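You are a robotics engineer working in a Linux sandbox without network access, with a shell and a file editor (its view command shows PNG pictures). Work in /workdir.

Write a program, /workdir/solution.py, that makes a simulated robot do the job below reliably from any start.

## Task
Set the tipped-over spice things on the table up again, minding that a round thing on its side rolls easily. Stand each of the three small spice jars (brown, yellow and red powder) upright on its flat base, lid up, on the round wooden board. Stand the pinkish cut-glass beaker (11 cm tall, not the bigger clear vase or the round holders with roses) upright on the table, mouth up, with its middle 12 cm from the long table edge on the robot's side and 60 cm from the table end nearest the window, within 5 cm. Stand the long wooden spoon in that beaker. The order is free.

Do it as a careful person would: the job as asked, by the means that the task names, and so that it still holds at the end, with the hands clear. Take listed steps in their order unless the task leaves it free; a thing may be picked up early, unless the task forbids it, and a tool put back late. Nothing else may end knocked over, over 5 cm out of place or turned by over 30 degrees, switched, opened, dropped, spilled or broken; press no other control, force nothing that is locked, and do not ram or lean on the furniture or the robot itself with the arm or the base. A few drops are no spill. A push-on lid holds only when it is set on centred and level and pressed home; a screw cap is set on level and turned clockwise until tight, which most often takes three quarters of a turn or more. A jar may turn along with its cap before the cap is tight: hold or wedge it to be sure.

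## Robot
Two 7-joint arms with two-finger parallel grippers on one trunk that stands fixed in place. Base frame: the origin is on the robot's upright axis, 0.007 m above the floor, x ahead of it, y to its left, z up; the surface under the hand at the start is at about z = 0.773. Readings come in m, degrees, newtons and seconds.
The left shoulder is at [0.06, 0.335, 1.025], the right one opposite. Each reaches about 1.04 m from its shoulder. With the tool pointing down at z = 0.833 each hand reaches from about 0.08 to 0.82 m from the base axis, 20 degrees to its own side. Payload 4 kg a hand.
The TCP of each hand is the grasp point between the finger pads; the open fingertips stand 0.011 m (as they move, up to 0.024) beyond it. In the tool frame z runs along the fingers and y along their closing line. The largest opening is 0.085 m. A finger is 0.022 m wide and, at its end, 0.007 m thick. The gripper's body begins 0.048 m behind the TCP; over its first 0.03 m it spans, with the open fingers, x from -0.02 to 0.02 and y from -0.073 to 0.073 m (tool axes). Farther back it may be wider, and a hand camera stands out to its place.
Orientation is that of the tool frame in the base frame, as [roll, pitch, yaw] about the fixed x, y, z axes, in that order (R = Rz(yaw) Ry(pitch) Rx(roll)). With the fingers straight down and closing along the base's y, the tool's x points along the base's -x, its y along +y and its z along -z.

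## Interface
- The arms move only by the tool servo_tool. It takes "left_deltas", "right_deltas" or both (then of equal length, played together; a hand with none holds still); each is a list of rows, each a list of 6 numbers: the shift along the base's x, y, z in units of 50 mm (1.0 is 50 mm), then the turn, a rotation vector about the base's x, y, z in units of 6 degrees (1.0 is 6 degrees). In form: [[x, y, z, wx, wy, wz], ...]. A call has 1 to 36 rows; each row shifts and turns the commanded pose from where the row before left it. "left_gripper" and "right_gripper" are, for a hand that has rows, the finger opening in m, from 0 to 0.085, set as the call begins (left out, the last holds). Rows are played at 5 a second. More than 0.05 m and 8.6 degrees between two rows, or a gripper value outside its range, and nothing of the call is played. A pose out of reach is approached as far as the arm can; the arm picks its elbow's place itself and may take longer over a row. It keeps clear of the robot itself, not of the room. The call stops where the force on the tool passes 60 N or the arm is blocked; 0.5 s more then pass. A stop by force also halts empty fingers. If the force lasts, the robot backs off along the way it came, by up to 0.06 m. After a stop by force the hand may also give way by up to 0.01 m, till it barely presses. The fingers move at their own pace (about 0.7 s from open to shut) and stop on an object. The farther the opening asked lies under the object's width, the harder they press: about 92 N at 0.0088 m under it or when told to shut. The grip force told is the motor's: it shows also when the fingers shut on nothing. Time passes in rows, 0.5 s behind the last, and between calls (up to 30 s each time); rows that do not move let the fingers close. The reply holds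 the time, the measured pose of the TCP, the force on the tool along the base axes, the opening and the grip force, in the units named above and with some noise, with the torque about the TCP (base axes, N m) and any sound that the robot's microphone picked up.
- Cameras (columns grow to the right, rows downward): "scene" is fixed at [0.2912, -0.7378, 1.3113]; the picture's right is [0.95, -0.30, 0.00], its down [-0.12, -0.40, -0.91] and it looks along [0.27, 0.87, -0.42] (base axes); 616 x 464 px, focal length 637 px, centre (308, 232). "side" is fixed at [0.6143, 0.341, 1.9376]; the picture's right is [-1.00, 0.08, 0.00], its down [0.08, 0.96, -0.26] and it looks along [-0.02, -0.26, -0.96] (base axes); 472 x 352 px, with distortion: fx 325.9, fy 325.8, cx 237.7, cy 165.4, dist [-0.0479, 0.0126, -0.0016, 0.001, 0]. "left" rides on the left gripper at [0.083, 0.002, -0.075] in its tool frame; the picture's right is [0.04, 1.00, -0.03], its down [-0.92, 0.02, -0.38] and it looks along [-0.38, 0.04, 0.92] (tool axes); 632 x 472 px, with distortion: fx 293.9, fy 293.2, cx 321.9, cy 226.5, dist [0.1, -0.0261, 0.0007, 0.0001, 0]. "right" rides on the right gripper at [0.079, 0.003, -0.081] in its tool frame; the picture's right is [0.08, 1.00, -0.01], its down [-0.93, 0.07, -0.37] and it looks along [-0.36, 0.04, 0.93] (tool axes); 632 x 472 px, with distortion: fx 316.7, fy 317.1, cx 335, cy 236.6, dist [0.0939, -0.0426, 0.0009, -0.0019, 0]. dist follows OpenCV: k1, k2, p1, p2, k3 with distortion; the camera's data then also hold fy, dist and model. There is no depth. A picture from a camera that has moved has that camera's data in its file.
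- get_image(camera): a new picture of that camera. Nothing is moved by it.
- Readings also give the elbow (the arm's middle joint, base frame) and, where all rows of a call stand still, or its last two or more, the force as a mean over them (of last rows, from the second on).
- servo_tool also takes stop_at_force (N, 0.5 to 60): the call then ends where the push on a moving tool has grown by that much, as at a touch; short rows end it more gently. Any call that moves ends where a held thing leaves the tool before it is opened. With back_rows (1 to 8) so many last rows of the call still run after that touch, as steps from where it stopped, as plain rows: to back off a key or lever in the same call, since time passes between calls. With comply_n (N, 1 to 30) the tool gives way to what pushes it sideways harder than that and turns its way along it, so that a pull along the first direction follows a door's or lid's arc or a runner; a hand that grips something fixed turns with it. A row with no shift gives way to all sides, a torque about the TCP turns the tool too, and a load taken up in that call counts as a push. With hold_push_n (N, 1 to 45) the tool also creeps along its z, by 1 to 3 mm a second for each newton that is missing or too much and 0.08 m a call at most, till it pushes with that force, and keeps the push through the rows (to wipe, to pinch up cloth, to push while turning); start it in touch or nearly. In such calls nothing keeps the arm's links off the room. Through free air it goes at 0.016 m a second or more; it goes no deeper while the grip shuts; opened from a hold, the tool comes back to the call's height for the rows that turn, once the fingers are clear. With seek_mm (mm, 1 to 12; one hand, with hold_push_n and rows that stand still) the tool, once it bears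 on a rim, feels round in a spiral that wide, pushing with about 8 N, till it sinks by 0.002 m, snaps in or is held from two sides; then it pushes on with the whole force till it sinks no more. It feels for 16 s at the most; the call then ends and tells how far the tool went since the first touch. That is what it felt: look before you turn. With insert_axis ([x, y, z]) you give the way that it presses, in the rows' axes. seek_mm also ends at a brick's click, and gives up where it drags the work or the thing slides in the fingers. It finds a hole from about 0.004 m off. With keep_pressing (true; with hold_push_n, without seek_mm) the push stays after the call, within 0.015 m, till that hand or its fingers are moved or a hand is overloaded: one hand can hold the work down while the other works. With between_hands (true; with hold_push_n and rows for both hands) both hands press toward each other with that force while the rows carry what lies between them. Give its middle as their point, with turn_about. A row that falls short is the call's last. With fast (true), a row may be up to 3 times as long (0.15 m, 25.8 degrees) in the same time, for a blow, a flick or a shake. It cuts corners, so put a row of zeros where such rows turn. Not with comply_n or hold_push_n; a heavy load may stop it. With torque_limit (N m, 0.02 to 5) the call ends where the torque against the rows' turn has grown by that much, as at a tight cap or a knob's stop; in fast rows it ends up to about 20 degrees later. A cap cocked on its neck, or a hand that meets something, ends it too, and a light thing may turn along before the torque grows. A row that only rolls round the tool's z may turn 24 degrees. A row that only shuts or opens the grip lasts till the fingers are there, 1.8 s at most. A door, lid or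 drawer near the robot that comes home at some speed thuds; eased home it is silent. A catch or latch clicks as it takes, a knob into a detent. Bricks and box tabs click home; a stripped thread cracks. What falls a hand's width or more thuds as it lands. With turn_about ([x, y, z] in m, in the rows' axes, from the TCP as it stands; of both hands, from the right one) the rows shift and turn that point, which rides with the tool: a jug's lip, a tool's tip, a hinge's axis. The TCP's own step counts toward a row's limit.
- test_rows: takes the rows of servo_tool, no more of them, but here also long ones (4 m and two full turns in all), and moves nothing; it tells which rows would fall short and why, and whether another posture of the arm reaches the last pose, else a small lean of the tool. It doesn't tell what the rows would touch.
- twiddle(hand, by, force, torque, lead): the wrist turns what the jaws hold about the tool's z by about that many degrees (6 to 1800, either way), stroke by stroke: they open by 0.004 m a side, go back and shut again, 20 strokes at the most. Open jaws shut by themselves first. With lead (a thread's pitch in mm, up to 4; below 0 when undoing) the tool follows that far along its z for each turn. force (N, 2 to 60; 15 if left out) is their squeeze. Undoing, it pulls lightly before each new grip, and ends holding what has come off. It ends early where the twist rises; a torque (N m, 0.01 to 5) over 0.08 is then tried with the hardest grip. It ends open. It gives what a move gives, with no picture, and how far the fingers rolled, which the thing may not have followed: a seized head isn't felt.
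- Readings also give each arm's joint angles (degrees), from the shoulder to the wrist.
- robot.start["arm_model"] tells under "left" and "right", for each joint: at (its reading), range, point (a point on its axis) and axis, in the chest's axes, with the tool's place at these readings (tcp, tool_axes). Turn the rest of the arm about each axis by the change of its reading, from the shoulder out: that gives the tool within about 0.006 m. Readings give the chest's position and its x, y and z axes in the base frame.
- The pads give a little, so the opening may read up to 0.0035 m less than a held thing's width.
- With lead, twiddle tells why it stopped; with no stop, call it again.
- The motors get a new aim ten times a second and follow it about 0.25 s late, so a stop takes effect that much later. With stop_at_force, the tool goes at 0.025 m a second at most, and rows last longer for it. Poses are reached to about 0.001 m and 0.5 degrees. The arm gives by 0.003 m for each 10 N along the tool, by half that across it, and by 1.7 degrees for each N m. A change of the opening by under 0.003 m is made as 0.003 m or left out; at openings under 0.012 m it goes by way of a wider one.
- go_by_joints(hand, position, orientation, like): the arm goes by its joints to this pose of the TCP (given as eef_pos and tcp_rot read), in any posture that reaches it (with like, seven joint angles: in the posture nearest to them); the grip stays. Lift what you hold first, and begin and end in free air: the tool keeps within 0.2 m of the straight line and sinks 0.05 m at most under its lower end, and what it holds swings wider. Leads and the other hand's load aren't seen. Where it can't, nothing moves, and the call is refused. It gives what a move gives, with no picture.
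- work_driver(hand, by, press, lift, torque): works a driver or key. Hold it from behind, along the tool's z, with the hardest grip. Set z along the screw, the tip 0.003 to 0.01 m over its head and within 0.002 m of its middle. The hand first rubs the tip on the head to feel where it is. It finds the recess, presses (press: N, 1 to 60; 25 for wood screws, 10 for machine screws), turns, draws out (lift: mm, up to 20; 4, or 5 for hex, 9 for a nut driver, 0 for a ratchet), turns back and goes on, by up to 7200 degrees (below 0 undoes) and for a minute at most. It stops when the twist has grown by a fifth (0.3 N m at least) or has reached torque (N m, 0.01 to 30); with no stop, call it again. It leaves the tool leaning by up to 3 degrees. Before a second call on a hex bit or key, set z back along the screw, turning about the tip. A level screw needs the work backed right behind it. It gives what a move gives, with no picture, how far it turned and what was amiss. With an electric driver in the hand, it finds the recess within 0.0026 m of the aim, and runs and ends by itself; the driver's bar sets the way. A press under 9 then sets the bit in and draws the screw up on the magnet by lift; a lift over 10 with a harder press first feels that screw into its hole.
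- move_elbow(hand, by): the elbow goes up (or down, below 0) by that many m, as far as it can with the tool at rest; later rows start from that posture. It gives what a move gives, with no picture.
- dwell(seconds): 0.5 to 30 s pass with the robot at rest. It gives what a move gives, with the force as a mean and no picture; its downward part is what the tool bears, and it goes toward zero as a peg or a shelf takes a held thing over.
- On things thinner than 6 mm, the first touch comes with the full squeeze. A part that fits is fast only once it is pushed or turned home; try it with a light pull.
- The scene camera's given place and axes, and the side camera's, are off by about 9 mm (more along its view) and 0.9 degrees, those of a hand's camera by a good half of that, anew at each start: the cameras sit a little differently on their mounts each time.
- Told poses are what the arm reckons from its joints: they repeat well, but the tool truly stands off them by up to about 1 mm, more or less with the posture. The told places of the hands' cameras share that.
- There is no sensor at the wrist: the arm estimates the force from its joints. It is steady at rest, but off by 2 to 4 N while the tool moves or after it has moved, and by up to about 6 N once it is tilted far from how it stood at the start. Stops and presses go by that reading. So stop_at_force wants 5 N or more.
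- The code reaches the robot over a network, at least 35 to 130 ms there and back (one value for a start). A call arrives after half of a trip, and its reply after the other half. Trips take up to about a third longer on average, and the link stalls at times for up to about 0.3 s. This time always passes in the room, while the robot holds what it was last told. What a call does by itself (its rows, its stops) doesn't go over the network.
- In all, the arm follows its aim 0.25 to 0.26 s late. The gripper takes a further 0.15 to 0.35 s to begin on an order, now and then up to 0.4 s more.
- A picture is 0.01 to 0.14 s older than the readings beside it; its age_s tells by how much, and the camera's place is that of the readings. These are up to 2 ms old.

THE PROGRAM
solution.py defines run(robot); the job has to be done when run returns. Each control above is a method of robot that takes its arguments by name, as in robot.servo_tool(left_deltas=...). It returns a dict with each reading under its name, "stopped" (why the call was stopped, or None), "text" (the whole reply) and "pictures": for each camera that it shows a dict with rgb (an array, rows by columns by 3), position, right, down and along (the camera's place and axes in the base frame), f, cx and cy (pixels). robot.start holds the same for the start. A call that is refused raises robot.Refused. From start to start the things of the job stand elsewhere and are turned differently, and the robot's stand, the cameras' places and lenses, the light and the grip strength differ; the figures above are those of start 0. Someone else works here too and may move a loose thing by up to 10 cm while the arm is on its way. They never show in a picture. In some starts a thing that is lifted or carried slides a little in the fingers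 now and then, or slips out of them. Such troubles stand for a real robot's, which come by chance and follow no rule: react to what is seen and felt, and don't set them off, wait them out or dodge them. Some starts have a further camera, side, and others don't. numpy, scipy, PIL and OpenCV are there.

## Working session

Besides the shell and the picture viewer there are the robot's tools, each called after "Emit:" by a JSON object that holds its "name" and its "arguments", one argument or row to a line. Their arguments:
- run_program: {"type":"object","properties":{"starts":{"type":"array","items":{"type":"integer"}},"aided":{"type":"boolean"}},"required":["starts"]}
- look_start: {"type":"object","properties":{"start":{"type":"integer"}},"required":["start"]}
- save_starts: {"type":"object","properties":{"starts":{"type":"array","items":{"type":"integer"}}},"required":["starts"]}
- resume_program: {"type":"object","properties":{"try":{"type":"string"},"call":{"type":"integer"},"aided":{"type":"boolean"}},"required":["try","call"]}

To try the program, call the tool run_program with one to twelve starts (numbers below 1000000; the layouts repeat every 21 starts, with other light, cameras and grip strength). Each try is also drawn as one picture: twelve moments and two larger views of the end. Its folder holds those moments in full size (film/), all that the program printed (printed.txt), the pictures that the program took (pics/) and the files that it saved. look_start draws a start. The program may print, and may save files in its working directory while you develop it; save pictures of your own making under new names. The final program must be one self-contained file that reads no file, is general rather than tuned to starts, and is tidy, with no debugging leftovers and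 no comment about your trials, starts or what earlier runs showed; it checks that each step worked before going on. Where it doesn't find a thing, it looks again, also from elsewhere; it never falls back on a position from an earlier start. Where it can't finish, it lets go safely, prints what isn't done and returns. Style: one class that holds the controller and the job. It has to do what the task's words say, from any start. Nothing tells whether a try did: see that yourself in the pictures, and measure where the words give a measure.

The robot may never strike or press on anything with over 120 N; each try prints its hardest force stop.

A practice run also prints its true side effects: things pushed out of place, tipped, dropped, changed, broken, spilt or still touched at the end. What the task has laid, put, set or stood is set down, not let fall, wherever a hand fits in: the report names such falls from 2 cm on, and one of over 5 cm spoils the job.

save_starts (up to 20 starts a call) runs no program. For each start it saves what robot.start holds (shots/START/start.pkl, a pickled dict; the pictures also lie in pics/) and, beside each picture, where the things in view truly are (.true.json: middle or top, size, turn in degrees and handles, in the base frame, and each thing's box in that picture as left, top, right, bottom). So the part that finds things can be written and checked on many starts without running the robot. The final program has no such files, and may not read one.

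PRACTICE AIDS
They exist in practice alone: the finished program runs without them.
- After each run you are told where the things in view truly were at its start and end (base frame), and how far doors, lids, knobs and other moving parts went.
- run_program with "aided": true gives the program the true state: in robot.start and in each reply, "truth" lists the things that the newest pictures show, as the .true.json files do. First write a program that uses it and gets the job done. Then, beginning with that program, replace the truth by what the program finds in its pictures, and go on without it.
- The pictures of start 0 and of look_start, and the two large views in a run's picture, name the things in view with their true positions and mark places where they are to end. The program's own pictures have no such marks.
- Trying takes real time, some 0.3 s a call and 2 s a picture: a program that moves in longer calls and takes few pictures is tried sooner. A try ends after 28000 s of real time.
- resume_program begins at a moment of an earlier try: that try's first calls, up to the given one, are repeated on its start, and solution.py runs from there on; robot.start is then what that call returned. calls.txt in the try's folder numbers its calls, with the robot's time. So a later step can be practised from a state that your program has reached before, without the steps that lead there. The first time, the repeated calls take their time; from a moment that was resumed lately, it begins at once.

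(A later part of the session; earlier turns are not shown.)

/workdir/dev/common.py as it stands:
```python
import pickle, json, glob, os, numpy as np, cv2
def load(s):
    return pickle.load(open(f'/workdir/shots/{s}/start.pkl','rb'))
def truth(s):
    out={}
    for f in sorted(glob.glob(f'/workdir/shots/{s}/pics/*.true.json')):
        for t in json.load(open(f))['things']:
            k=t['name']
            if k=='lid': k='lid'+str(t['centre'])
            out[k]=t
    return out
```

```bash
cd /workdir; python3 - <<'E'
import sys; sys.path.insert(0,'dev')
from common import *
def mont(ss,cam,name,cols=3,sc=1):
    ims=[]
    for s in ss:
        im=load(s)['pictures'][cam]['rgb'][:,:,::-1].copy()
        im=cv2.resize(im,(int(632*sc),int(472*sc)),interpolation=cv2.INTER_CUBIC)
        cv2.putText(im,str(s),(5,25),0,0.9,(0,255,0),2)
        ims.append(im)
    while len(ims)%cols: ims.append(ims[0]*0)
    cv2.imwrite(name,np.vstack([np.hstack(ims[i:i+cols]) for i in range(0,len(ims),cols)]))
mont(range(0,9),'scene','dev/m_scene0.png')
mont(range(9,21),'scene','dev/m_scene1.png')
mont(range(0,9),'side','dev/m_side0.png')
mont(range(9,21),'side','dev/m_side1.png')
for s in range(23):
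    d=load(s)
    print(s,[(c,p['rgb'].shape[:2],p['f'],np.round(p['position'],2).tolist()) for c,p in d['pictures'].items() if c in('scene','side')],[(p['rgb'].shape[:2],p['f']) for c,p in d['pictures'].items() if c in('left','right')])
E
```

```text
0 [('scene', (464, 616), 637.4, [0.29, -0.74, 1.31]), ('side', (352, 472), 325.9, [0.61, 0.34, 1.94])] [((472, 632), 316.7), ((472, 632), 293.9)]
1 [('scene', (464, 616), 615.5, [1.1, 0.89, 1.37]), ('side', (352, 472), 295.0, [0.38, 0.25, 1.9])] [((472, 632), 294.2), ((472, 632), 333.6)]
2 [('scene', (464, 616), 516.8, [1.04, -0.75, 1.22]), ('side', (352, 472), 272.6, [0.62, 0.16, 1.97])] [((472, 632), 308.2), ((472, 632), 329.4)]
3 [('scene', (464, 616), 548.5, [0.97, -0.85, 1.18]), ('side', (352, 472), 344.6, [0.69, -0.04, 1.9])] [((472, 632), 316.5), ((472, 632), 277.8)]
4 [('scene', (464, 616), 637.4, [0.31, -0.78, 1.28]), ('side', (352, 472), 403.7, [0.89, 0.05, 1.87])] [((472, 632), 326.4), ((472, 632), 313.8)]
5 [('scene', (464, 616), 456.2, [0.24, 0.78, 1.34]), ('side', (352, 472), 289.9, [0.91, -0.09, 1.85])] [((472, 632), 283.2), ((472, 632), 331.1)]
6 [('scene', (464, 616), 500.7, [0.77, -0.85, 1.2]), ('side', (352, 472), 299.1, [0.89, -0.15, 1.87])] [((472, 632), 337.2), ((472, 632), 316.3)]
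7 [('scene', (464, 616), 483.9, [0.86, -0.77, 1.19]), ('side', (352, 472), 363.1, [0.72, -0.02, 1.95])] [((472, 632), 334.1), ((472, 632), 299.9)]
8 [('scene', (464, 616), 637.4, [0.04, -0.96, 1.35]), ('side', (352, 472), 396.9, [0.81, 0.18, 1.89])] [((472, 632), 338.0), ((472, 632), 304.7)]
9 [('scene', (464, 616), 637.4, [0.82, -1.13, 1.44]), ('side', (352, 472), 293.7, [0.61, 0.35, 1.89])] [((472, 632), 309.1), ((472, 632), 307.1)]
10 [('scene', (464, 616), 637.4, [0.27, -0.78, 1.3]), ('side', (352, 472), 316.1, [0.81, -0.12, 1.87])] [((472, 632), 310.7), ((472, 632), 326.1)]
11 [('scene', (464, 616), 637.4, [0.2, 0.73, 1.17]), ('side', (352, 472), 383.1, [0.47, 0.12, 1.88])] [((472, 632), 320.9), ((472, 632), 277.2)]
12 [('scene', (464, 616), 513.2, [0.82, 0.82, 1.34]), ('side', (352, 472), 307.0, [0.78, -0.07, 1.92])] [((472, 632), 281.2), ((472, 632), 269.8)]
13 [('scene', (464, 616), 637.4, [1.29, 0.41, 1.34]), ('side', (352, 472), 362.3, [0.67, -0.21, 1.87])] [((472, 632), 315.3), ((472, 632), 292.0)]
14 [('scene', (464, 616), 629.3, [0.29, -0.7, 1.18]), ('side', (352, 472), 283.6, [0.51, 0.27, 1.95])] [((472, 632), 274.3), ((472, 632), 275.4)]
15 [('scene', (464, 616), 637.4, [0.15, -1.0, 1.35]), ('side', (352, 472), 385.5, [0.68, 0.39, 1.82])] [((472, 632), 326.1), ((472, 632), 276.6)]
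16 [('scene', (464, 616), 514.9, [0.69, -0.81, 1.16]), ('side', (352, 472), 395.5, [0.77, 0.33, 1.83])] [((472, 632), 324.7), ((472, 632), 288.7)]
17 [('scene', (464, 616), 463.6, [0.23, 0.88, 1.3]), ('side', (352, 472), 326.1, [0.81, 0.06, 1.95])] [((472, 632), 313.8), ((472, 632), 271.5)]
18 [('scene', (464, 616), 534.6, [0.92, -0.75, 1.31]), ('side', (352, 472), 357.1, [0.78, 0.21, 1.91])] [((472, 632), 280.2), ((472, 632), 274.3)]
19 [('scene', (464, 616), 569.6, [0.95, 0.87, 1.28]), ('side', (352, 472), 280.2, [0.53, 0.09, 1.92])] [((472, 632), 292.5), ((472, 632), 293.8)]
20 [('scene', (464, 616), 627.1, [1.17, 0.83, 1.33]), ('side', (352, 472), 336.1, [0.75, 0.38, 1.89])] [((472, 632), 293.1), ((472, 632), 258.5)]
21 [('scene', (464, 616), 637.4, [0.21, -0.67, 1.38]), ('side', (352, 472), 402.8, [0.63, -0.22, 1.9])] [((472, 632), 276.5), ((472, 632), 320.5)]
22 [('scene', (464, 616), 622.8, [0.13, -0.63, 1.21]), ('side', (352, 472), 310.6, [0.45, 0.19, 1.93])] [((472, 632), 296.7), ((472, 632), 270.3)]
```

View /workdir/dev/m_scene0.png

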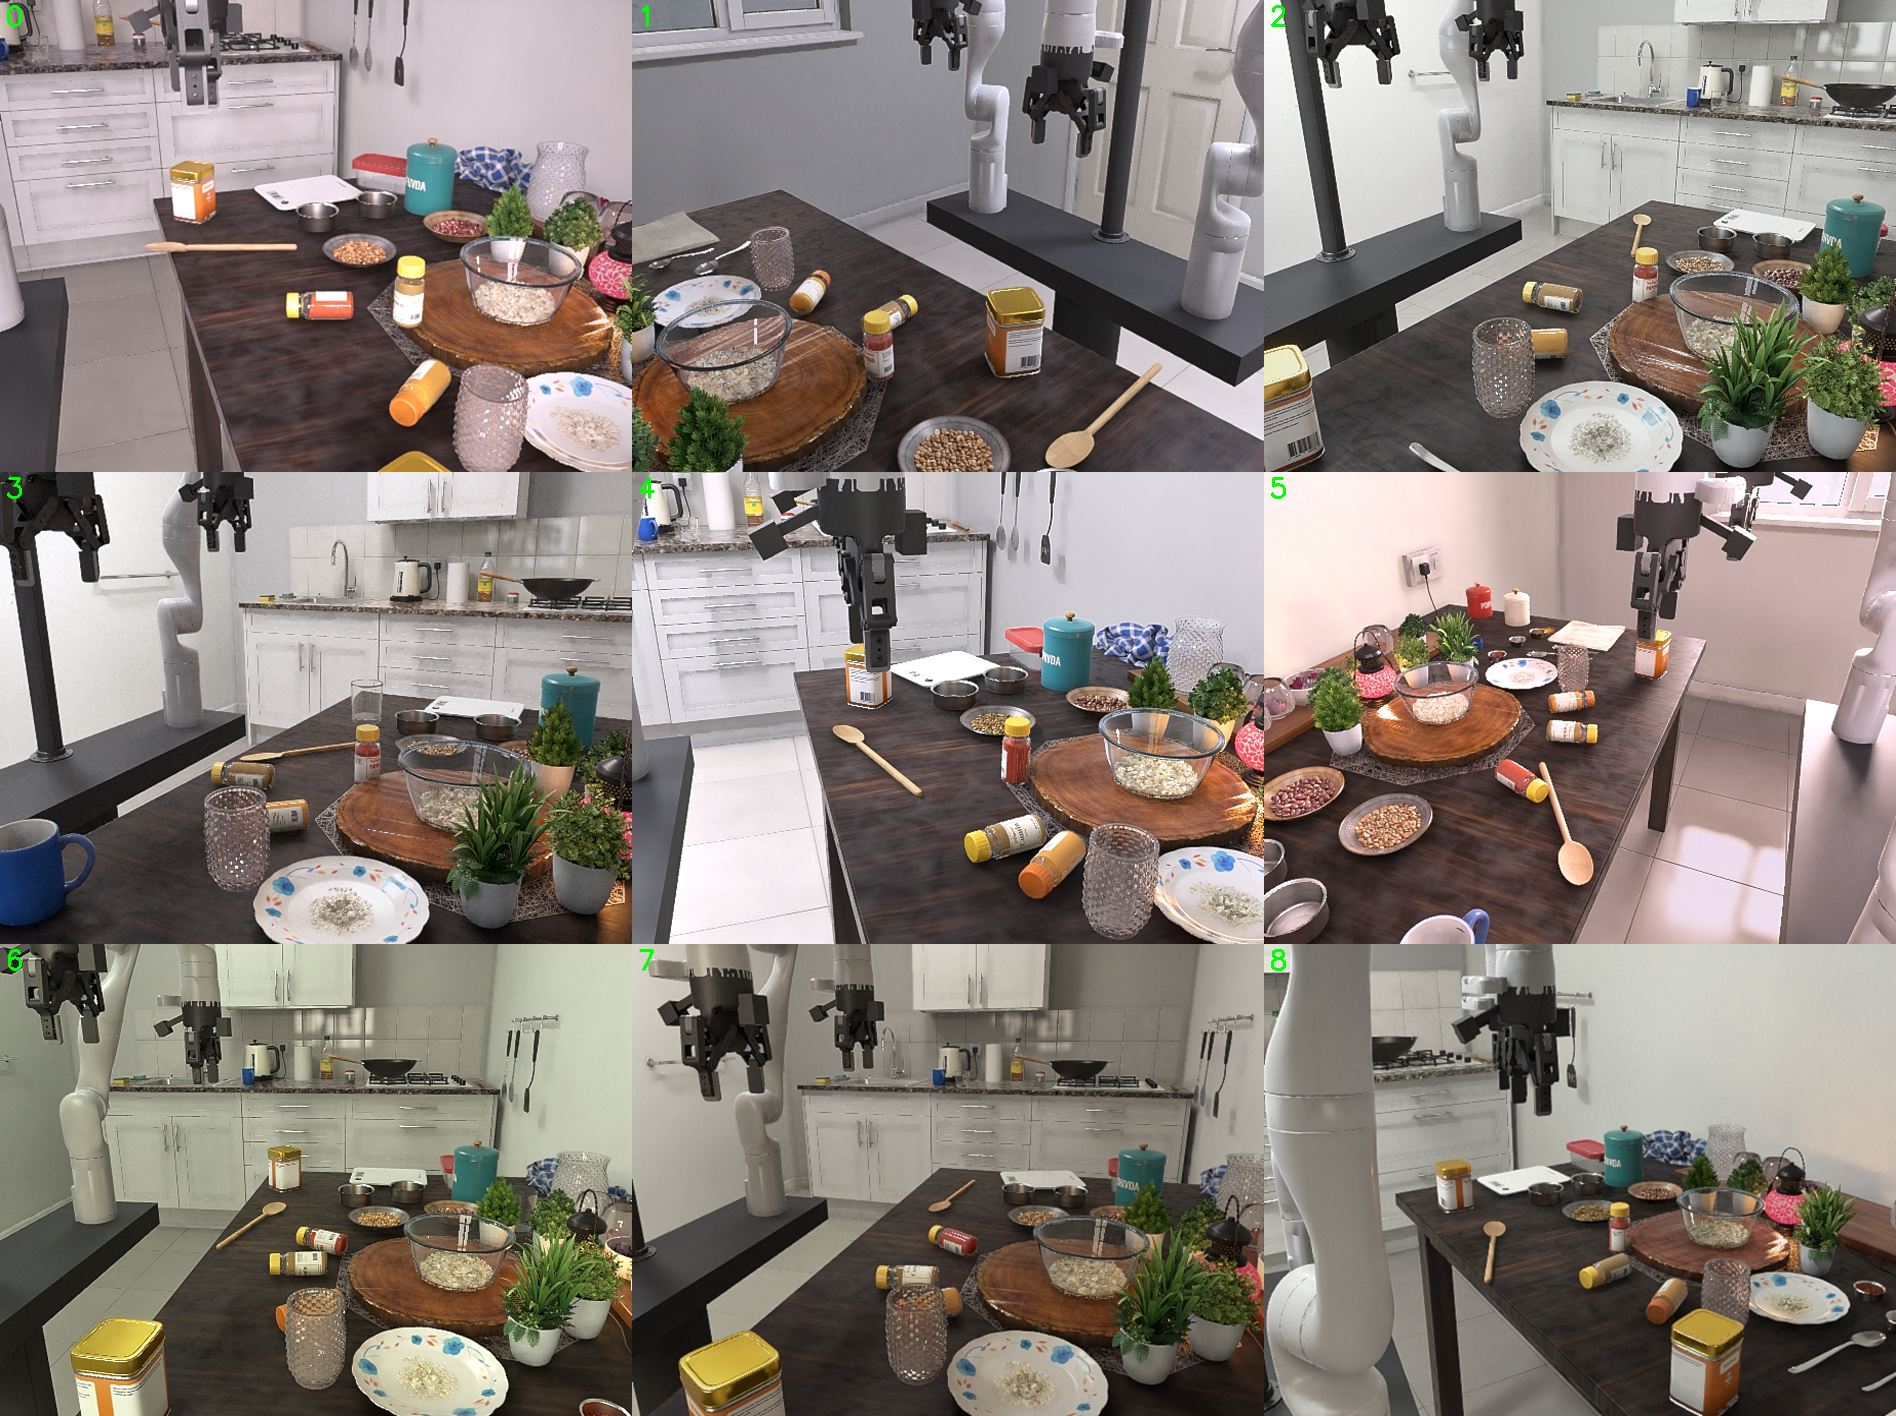

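View /workdir/dev/m_side1.png

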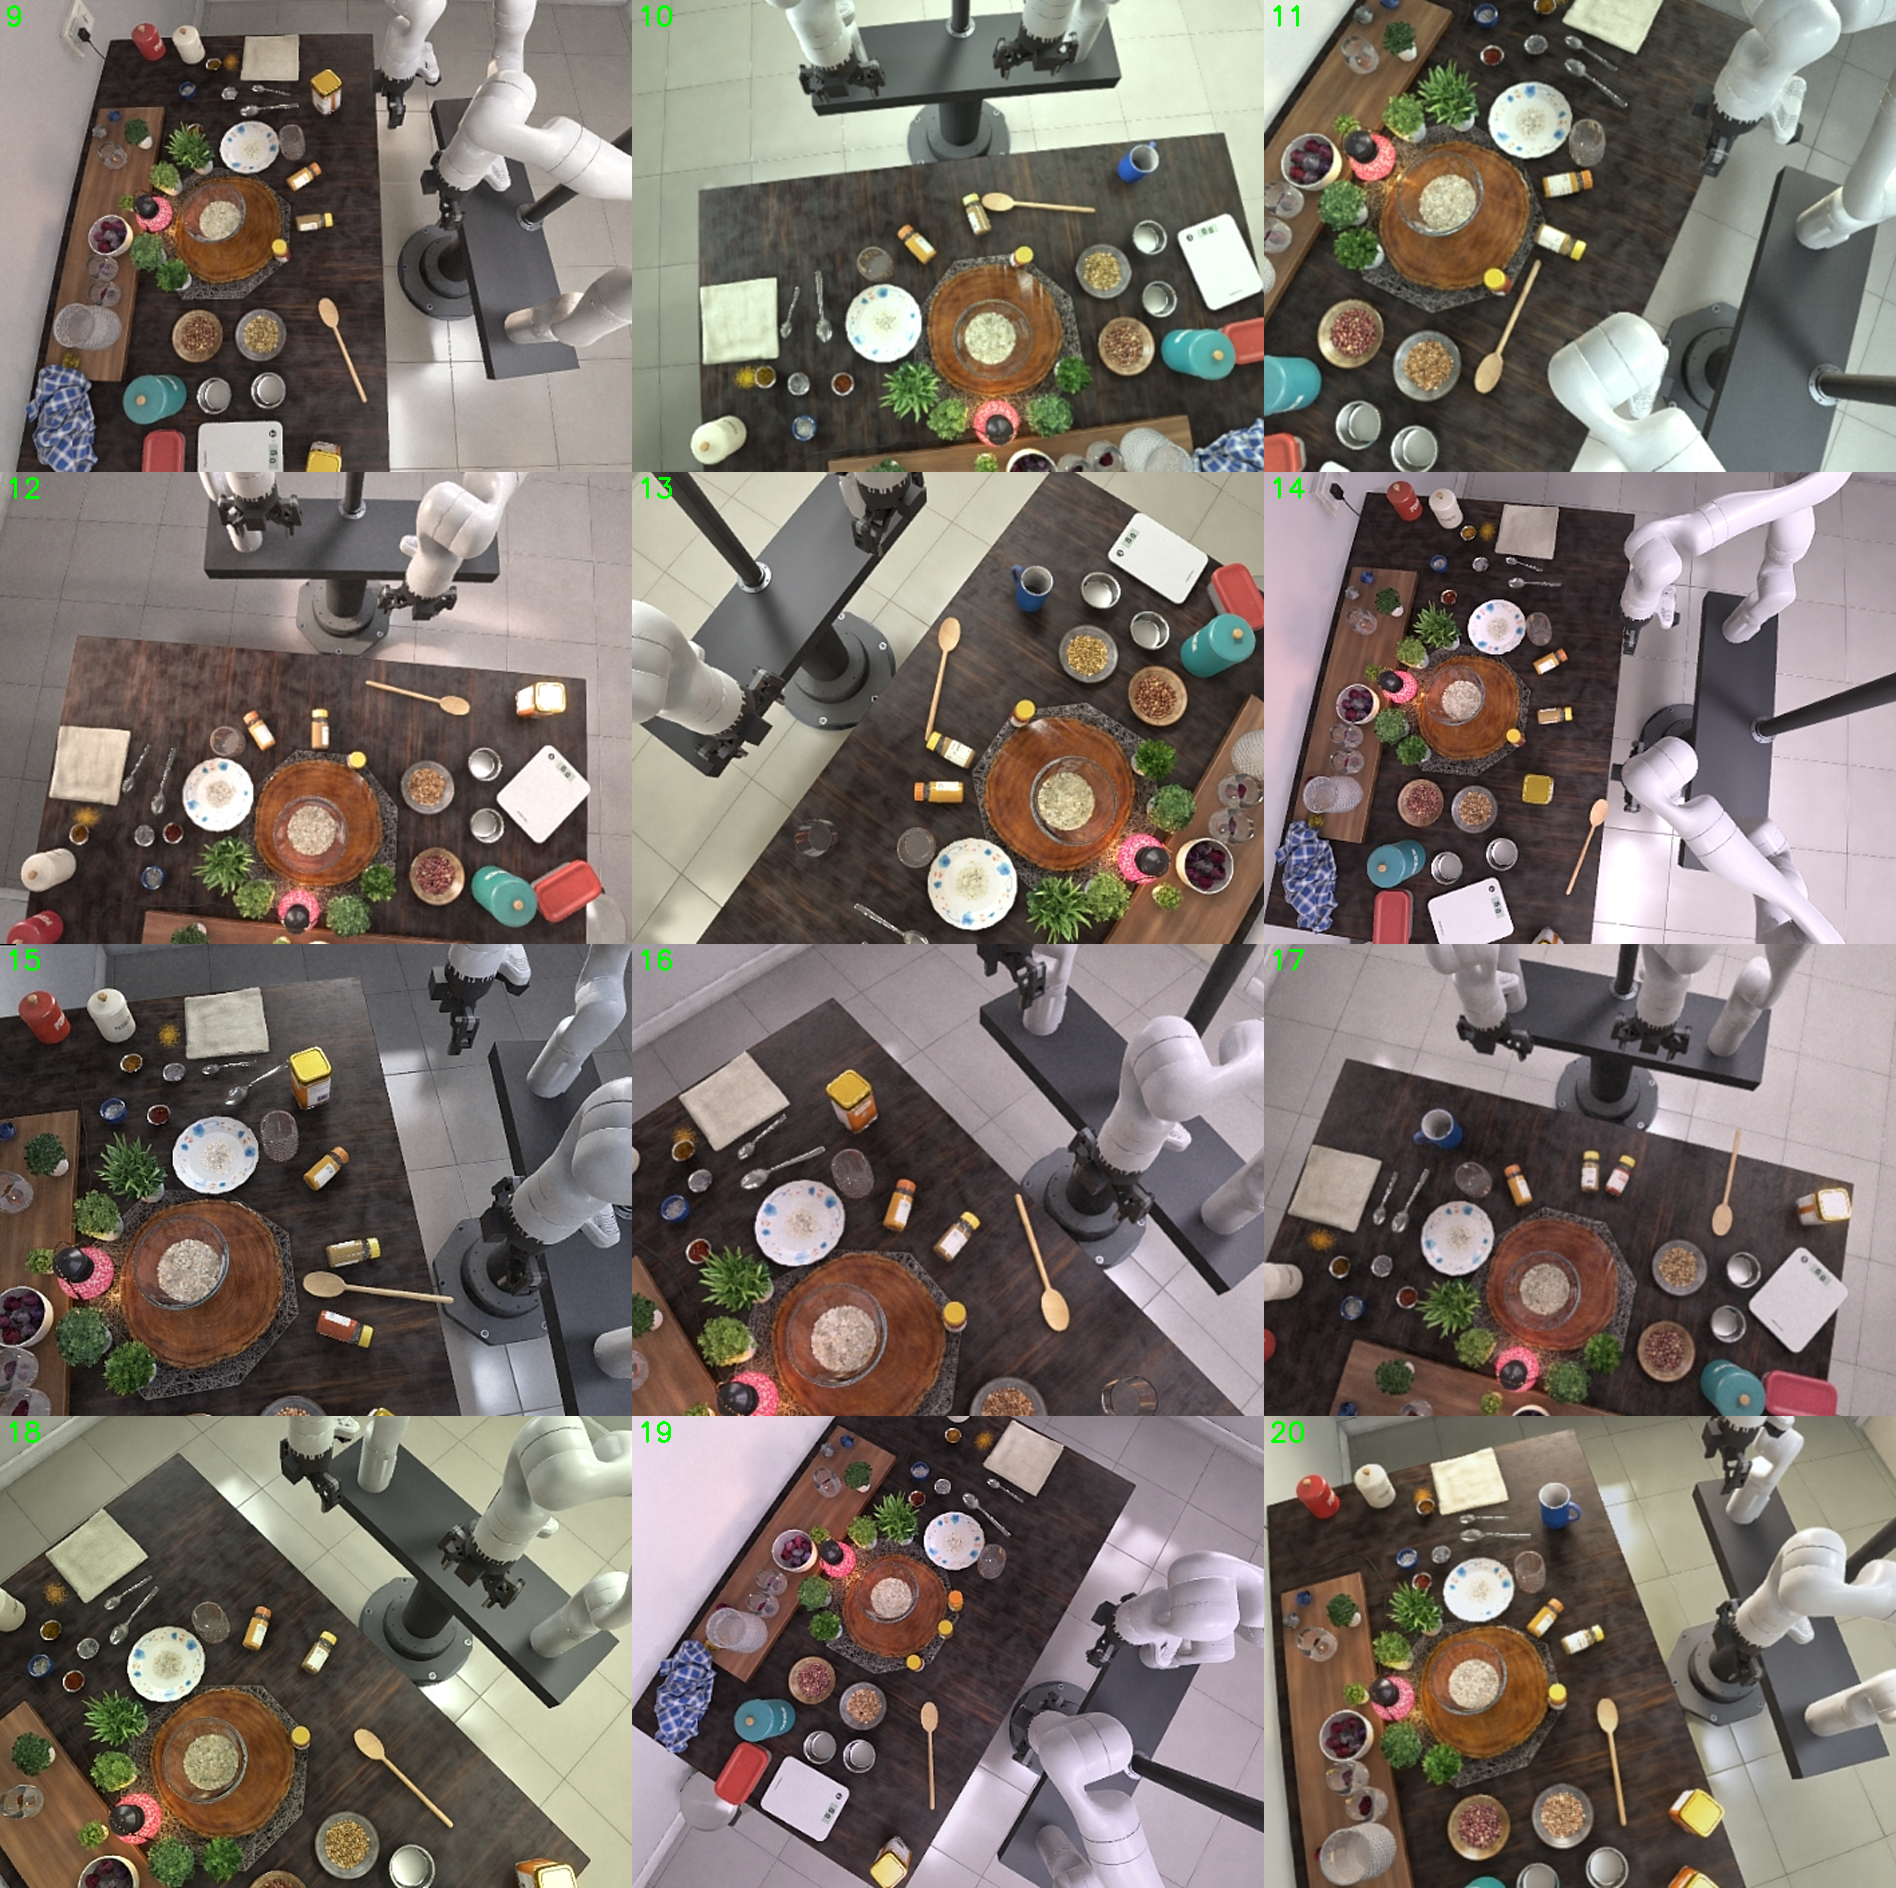

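```bash
cd /workdir; cat >> dev/common.py <<'E'
def mont(ims,name,cols=3,sc=1,labels=None):
    out=[]
    for i,im in enumerate(ims):
        im=cv2.resize(im[:,:,::-1].copy(),(int(632*sc),int(472*sc)),interpolation=cv2.INTER_CUBIC if sc>=1 else cv2.INTER_AREA)
        if labels is not None: cv2.putText(im,str(labels[i]),(5,25),0,0.7,(0,255,0),2)
        out.append(im)
    while len(out)%cols: out.append(out[0]*0)
    cv2.imwrite(name,np.vstack([np.hstack(out[i:i+cols]) for i in range(0,len(out),cols)]))
E
python3 - <<'E'
import sys; sys.path.insert(0,'dev')
from common import *
ims=[];L=[]
for s in (4,15,19):
    for c in ('right','left','scene'):
        ims.append(load(s)['pictures'][c]['rgb']);L.append(f'{s}{c}')
mont(ims,'dev/m.png',labels=L)
for s in range(23):
    T=truth(s)
    tb=T['table front strip']; a=np.radians(tb['yaw']+90); R=np.array([[np.cos(a),np.sin(a)],[-np.sin(a),np.cos(a)]])
    f=lambda k: np.round(R@(np.array(T[k]['centre'][:2])-tb['top'][:2])+[0.12,0],3).tolist()
    o=[]
    for j in ('cumin jar','paprika jar','turmeric jar'):
        c=np.array(T[j]['centre'])
        l=min([k for k in T if k.startswith('lid')],key=lambda k:np.linalg.norm(np.array(T[k]['centre'])-c))
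        d=np.array(T[l]['centre'])-c
        o.append((f(j), int(np.degrees(np.arctan2(d[1],d[0]))) if T[j]['tilt']>45 and np.linalg.norm(d)<0.05 else None))
    print(s,f('round wooden board'),f('cut glass beaker'),o)
E
```

```text
0 [0.451, 0.015] [0.257, -0.258] [([0.292, 0.012], None), ([0.186, 0.106], 164), ([0.235, -0.143], None)]
1 [0.45, 0.014] [0.263, -0.265] [([0.194, 0.007], -165), ([0.287, 0.104], None), ([0.249, -0.158], None)]Traceback (most recent call last):
  File "<stdin>", line 15, in <module>
ValueError: min() iterable argument is empty
```

View /workdir/dev/m.png

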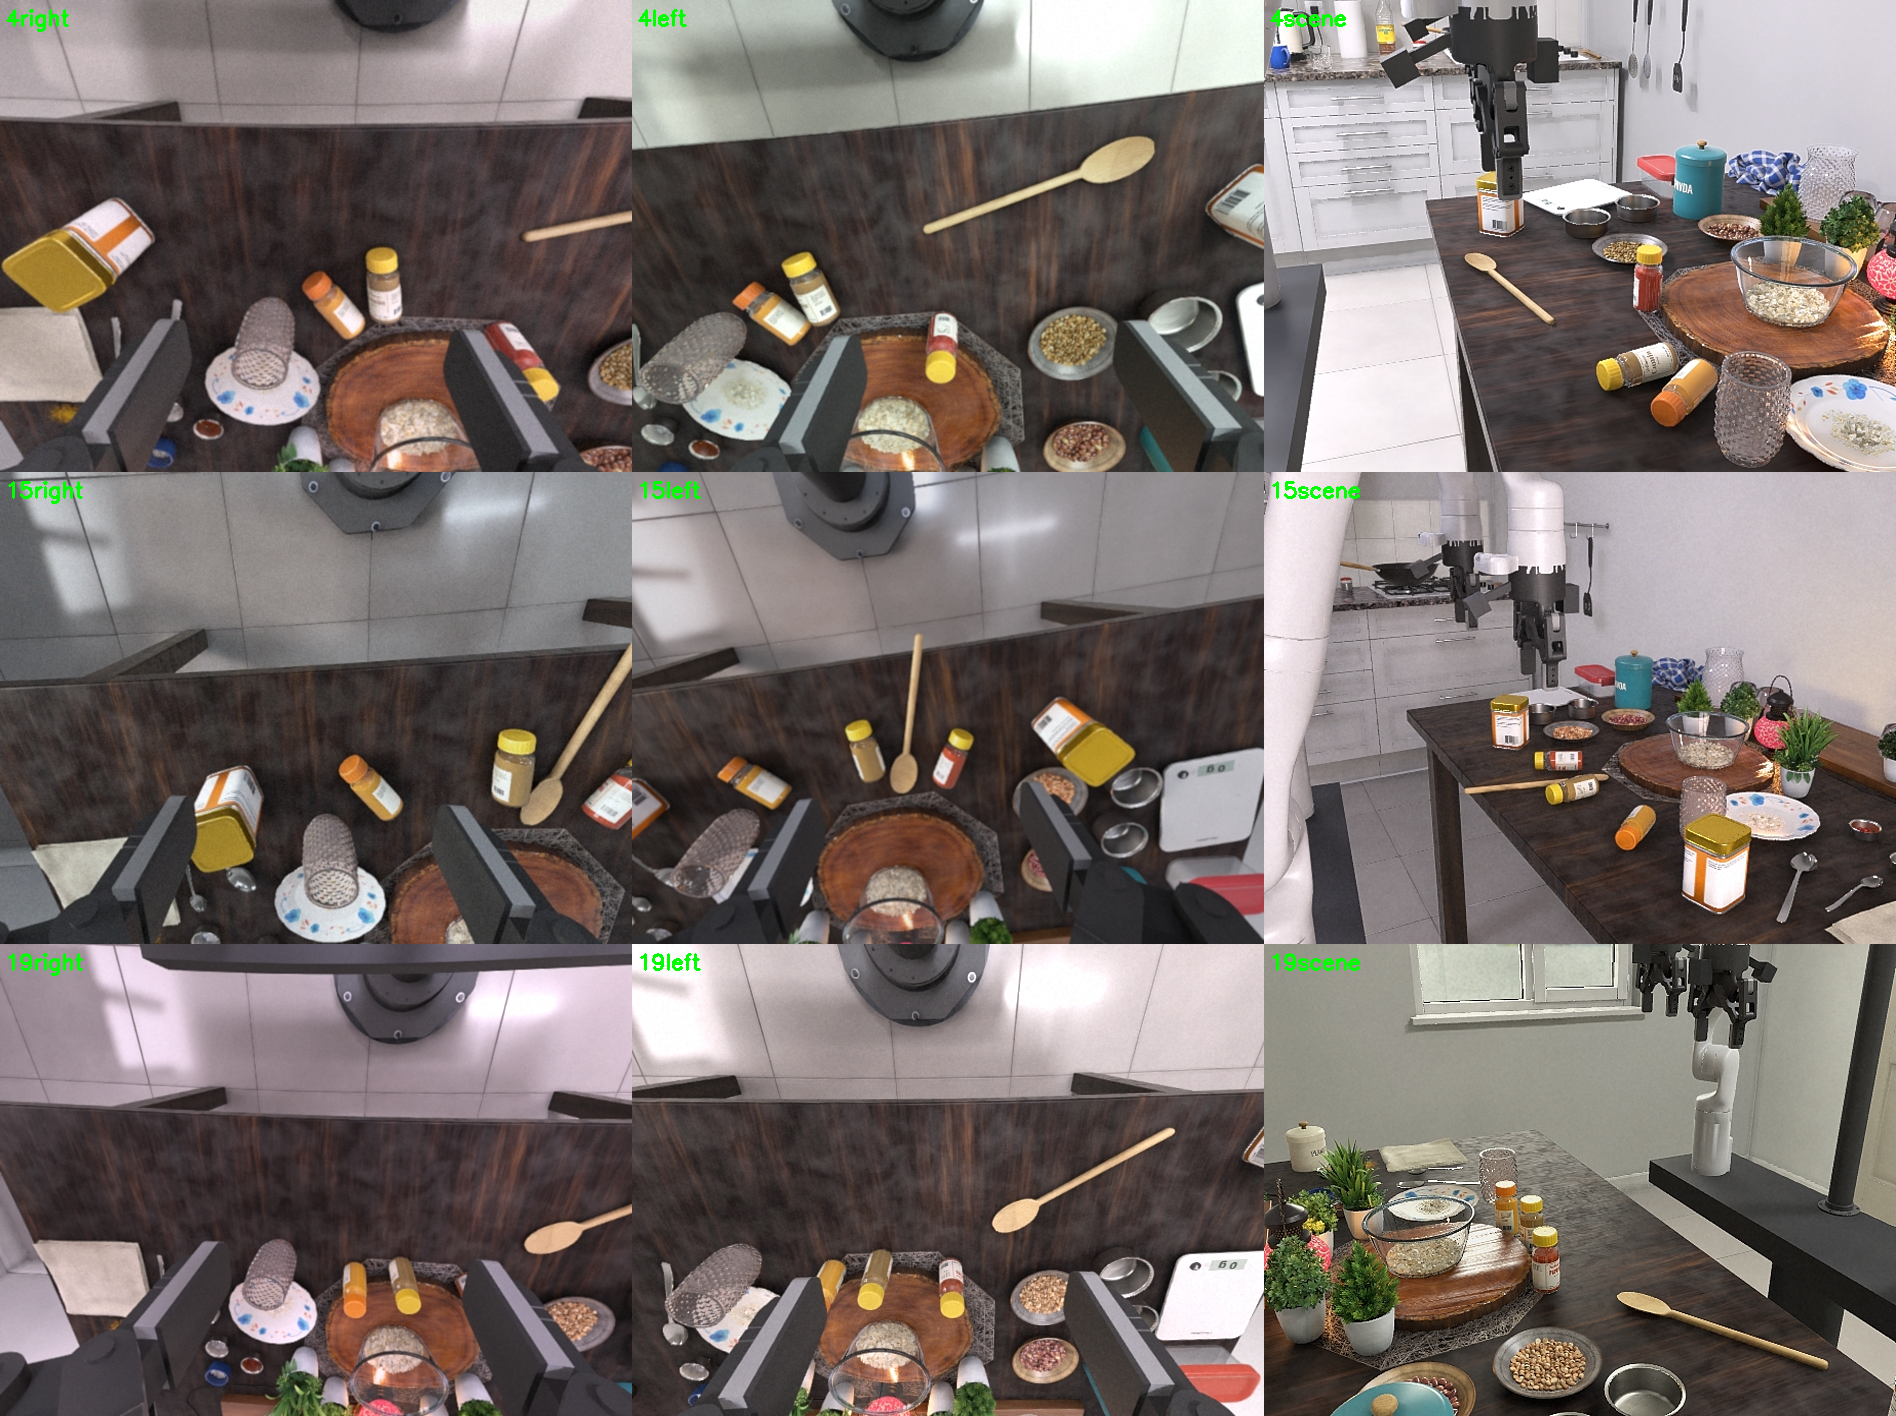

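```bash
cd /workdir; cat > solution.py <<'E'
import numpy as np, time, pickle, os, sys
def run(robot):
    print(os.getcwd(), sys.version, [a for a in dir(robot) if not a.startswith('_')])
    s=robot.start
    print(s.get('truth'))
    def show(tag,r,t0):
        print('-----',tag,'wall',round(time.time()-t0,2),list(r.keys()),list(r.get('pictures',{})))
        print(r['text'])
    t0=time.time(); r=robot.servo_tool(right_deltas=[[0.3,0,0,0,0.4,0]]*8); show('servo',r,t0)
    t0=time.time(); r=robot.get_image(camera='right'); show('img',r,t0)
    t0=time.time(); r=robot.test_rows(right_deltas=[[0,0,0,0,0,15],[0,0,0,0,0,15],[20,0,0,0,0,0]]); show('test',r,t0); print({k:v for k,v in r.items() if k not in('text','pictures','truth')})
    t0=time.time(); r=robot.test_rows(right_deltas=[[0,0,0,0,0,-15],[0,0,0,0,0,-15]]); show('test',r,t0); print({k:v for k,v in r.items() if k not in('text','pictures','truth')})
    t0=time.time(); r=robot.go_by_joints(hand='right',position=[0.5,-0.2,1.0],orientation=[180,0,0]); show('go',r,t0)
    t0=time.time(); r=robot.get_image(camera='right'); show('img',r,t0)
    t0=time.time(); r=robot.get_image(camera='scene'); show('img',r,t0)
    t0=time.time(); r=robot.get_image(camera='left'); show('img',r,t0)
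    t0=time.time(); r=robot.servo_tool(right_deltas=[[0,0,0,0,0,0]],right_gripper=0.04); show('servo',r,t0)
    t0=time.time(); r=robot.dwell(seconds=1); show('dwell',r,t0)
    try:
        t0=time.time(); r=robot.go_by_joints(hand='left',position=[0.5,0.08,1.02],orientation=[90,-90,0]); show('go',r,t0)
        t0=time.time(); r=robot.get_image(camera='left'); show('img',r,t0)
        t0=time.time(); r=robot.go_by_joints(hand='right',position=[0.5,-0.2,1.0],orientation=[180,0,90]); show('go',r,t0)
        t0=time.time(); r=robot.get_image(camera='left'); show('img',r,t0)
        t0=time.time(); r=robot.servo_tool(right_deltas=[[0,0,0,0,0,0]],right_gripper=0.085); show('servo',r,t0)
        t0=time.time(); r=robot.get_image(camera='left'); show('img',r,t0)
    except robot.Refused as e: print('refused',e)
E
```

```text
(no output)
```

Emit:
{"name": "run_program", "arguments": {
  "starts": [0],
  "aided": true
}}

```text
start 0: the program ran to its end; ended at 22 s after 16 calls; force stops 0; side effects: none; picture: runs/003_start0/film.png
truly, at the start (base frame, m): cumin jar middle [0.677, 0.045, 0.847], turned -87.0 degrees; round wooden board middle [0.836, 0.054, 0.786], turned -88.0 degrees; turmeric jar middle [0.626, -0.112, 0.795], turned -50.0 degrees; paprika jar middle [0.568, 0.135, 0.795], turned -106.0 degrees; cut glass beaker middle [0.652, -0.226, 0.827], turned -84.0 degrees; table front strip top [0.506, 0.027, 0.773], turned -88.0 degrees; wooden spoon middle [0.458, 0.433, 0.781], turned 166.0 degrees; lid middle [0.525, 0.147, 0.795], turned -106.0 degrees; lid middle [0.677, 0.045, 0.891], turned -87.0 degrees
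truly, at the end (base frame, m): cumin jar middle [0.677, 0.045, 0.847], turned -87.0 degrees; round wooden board middle [0.836, 0.054, 0.786], turned -88.0 degrees; turmeric jar middle [0.626, -0.112, 0.795], turned -50.0 degrees; paprika jar middle [0.568, 0.135, 0.795], turned -106.0 degrees; cut glass beaker middle [0.652, -0.226, 0.827], turned -84.0 degrees; table front strip top [0.506, 0.027, 0.773], turned -88.0 degrees; wooden spoon middle [0.458, 0.433, 0.781], turned 166.0 degrees; lid middle [0.677, 0.045, 0.891], turned -87.0 degrees; lid middle [0.592, -0.141, 0.795], turned -50.0 degrees; lid middle [0.525, 0.147, 0.795], turned -106.0 degrees; tumbler middle [0.524, -0.414, 0.82], turned -51.0 degrees; flowered plate middle [0.798, -0.221, 0.785], turned -60.0 degrees; saucer of chana dal middle [0.706, 0.327, 0.784], turned -61.0 degrees; glass mixing bowl middle [0.855, 0.039, 0.841], turned -88.0 degrees; spoon middle [0.772, -0.38, 0.783], turned 11.0 degrees; teaspoon middle [0.752, -0.458, 0.78], turned 4.0 degrees
p_force', 'left_joint angles', 'left_elbow', 'right_eef_pos', 'right_tcp_rot', 'right_wrist_force', 'right_wrist_torque', 'right_gripper_width', 'right_grasp_force', 'right_joint angles', 'right_elbow', 'chest position', 'chest axes', 'truth', 'pictures'] []
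t: 20.8
left_eef_pos: [0.5003, 0.0801, 1.0203]
left_tcp_rot: [-19.1, -90.0, 108.8]
left_wrist_force: [1.6, -1.1, 4.1]
left_wrist_torque: [0.24, -0.22, -0.08]
left_gripper_width: 0.0853
left_grasp_force: 0.0
left_joint angles: [-44.5, 71.1, -64.4, 105.6, -45.8, 45.4, 132.3]
left_elbow: [0.336, 0.614, 1.1662]
right_eef_pos: [0.5002, -0.2004, 0.9994]
right_tcp_rot: [-179.9, 0.1, 90.1]
right_wrist_force: [1.3, 0.1, -1.1]
right_wrist_torque: [-0.04, 0.2, 0.05]
right_gripper_width: 0.04
right_grasp_force: 0.0
right_joint angles: [3.4, 24.2, -19.1, 86.0, 8.1, 71.4, 66.4]
right_elbow: [0.2301, -0.3251, 1.4101]
chest position: [-0.0001, 0.0001, 1.0251]
chest axes: [[1.0, 0.0, 0.0], [0.0, 1.0, 0.0], [0.0, 0.0, 1.0]]
----- img wall 0.71 ['stopped', 'text', 'taken', 'truth', 'pictures'] ['left']
taken
----- servo wall 2.03 ['stopped', 'text', 't', 'left_eef_pos', 'left_tcp_rot', 'left_wrist_force', 'left_mean force', 'left_wrist_torque', 'left_gripper_width', 'left_grasp_force', 'left_joint angles', 'left_elbow', 'right_eef_pos', 'right_tcp_rot', 'right_wrist_force', 'right_mean force', 'right_wrist_torque', 'right_gripper_width', 'right_grasp_force', 'right_joint angles', 'right_elbow', "right joints allow a turn about the tool's z of", 'chest position', 'chest axes', 'truth', 'pictures'] []
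t: 22.4
left_eef_pos: [0.5003, 0.0801, 1.0203]
left_tcp_rot: [-18.6, -90.0, 108.3]
left_wrist_force: [1.5, -1.1, 4.1]
left_mean force: [1.54, -1.12, 4.1]
left_wrist_torque: [0.23, -0.22, -0.08]
left_gripper_width: 0.0853
left_grasp_force: 0.0
left_joint angles: [-44.5, 71.1, -64.4, 105.6, -45.8, 45.4, 132.3]
left_elbow: [0.336, 0.614, 1.1662]
right_eef_pos: [0.5004, -0.2002, 1.0]
right_tcp_rot: [-179.9, 0.0, 90.0]
right_wrist_force: [1.6, 0.9, -1.7]
right_mean force: [1.69, 0.91, -1.75]
right_wrist_torque: [-0.22, 0.18, 0.14]
right_gripper_width: 0.085
right_grasp_force: 0.0
right_joint angles: [3.5, 24.1, -19.1, 85.9, 8.1, 71.4, 66.4]
right_elbow: [0.2301, -0.3251, 1.4101]
right joints allow a turn about the tool's z of: [300.0, -160.0]
chest position: [-0.0001, 0.0001, 1.0251]
chest axes: [[1.0, 0.0, 0.0], [0.0, 1.0, 0.0], [0.0, 0.0, 1.0]]
----- img wall 1.28 ['stopped', 'text', 'taken', 'truth', 'pictures'] ['left']
taken
```

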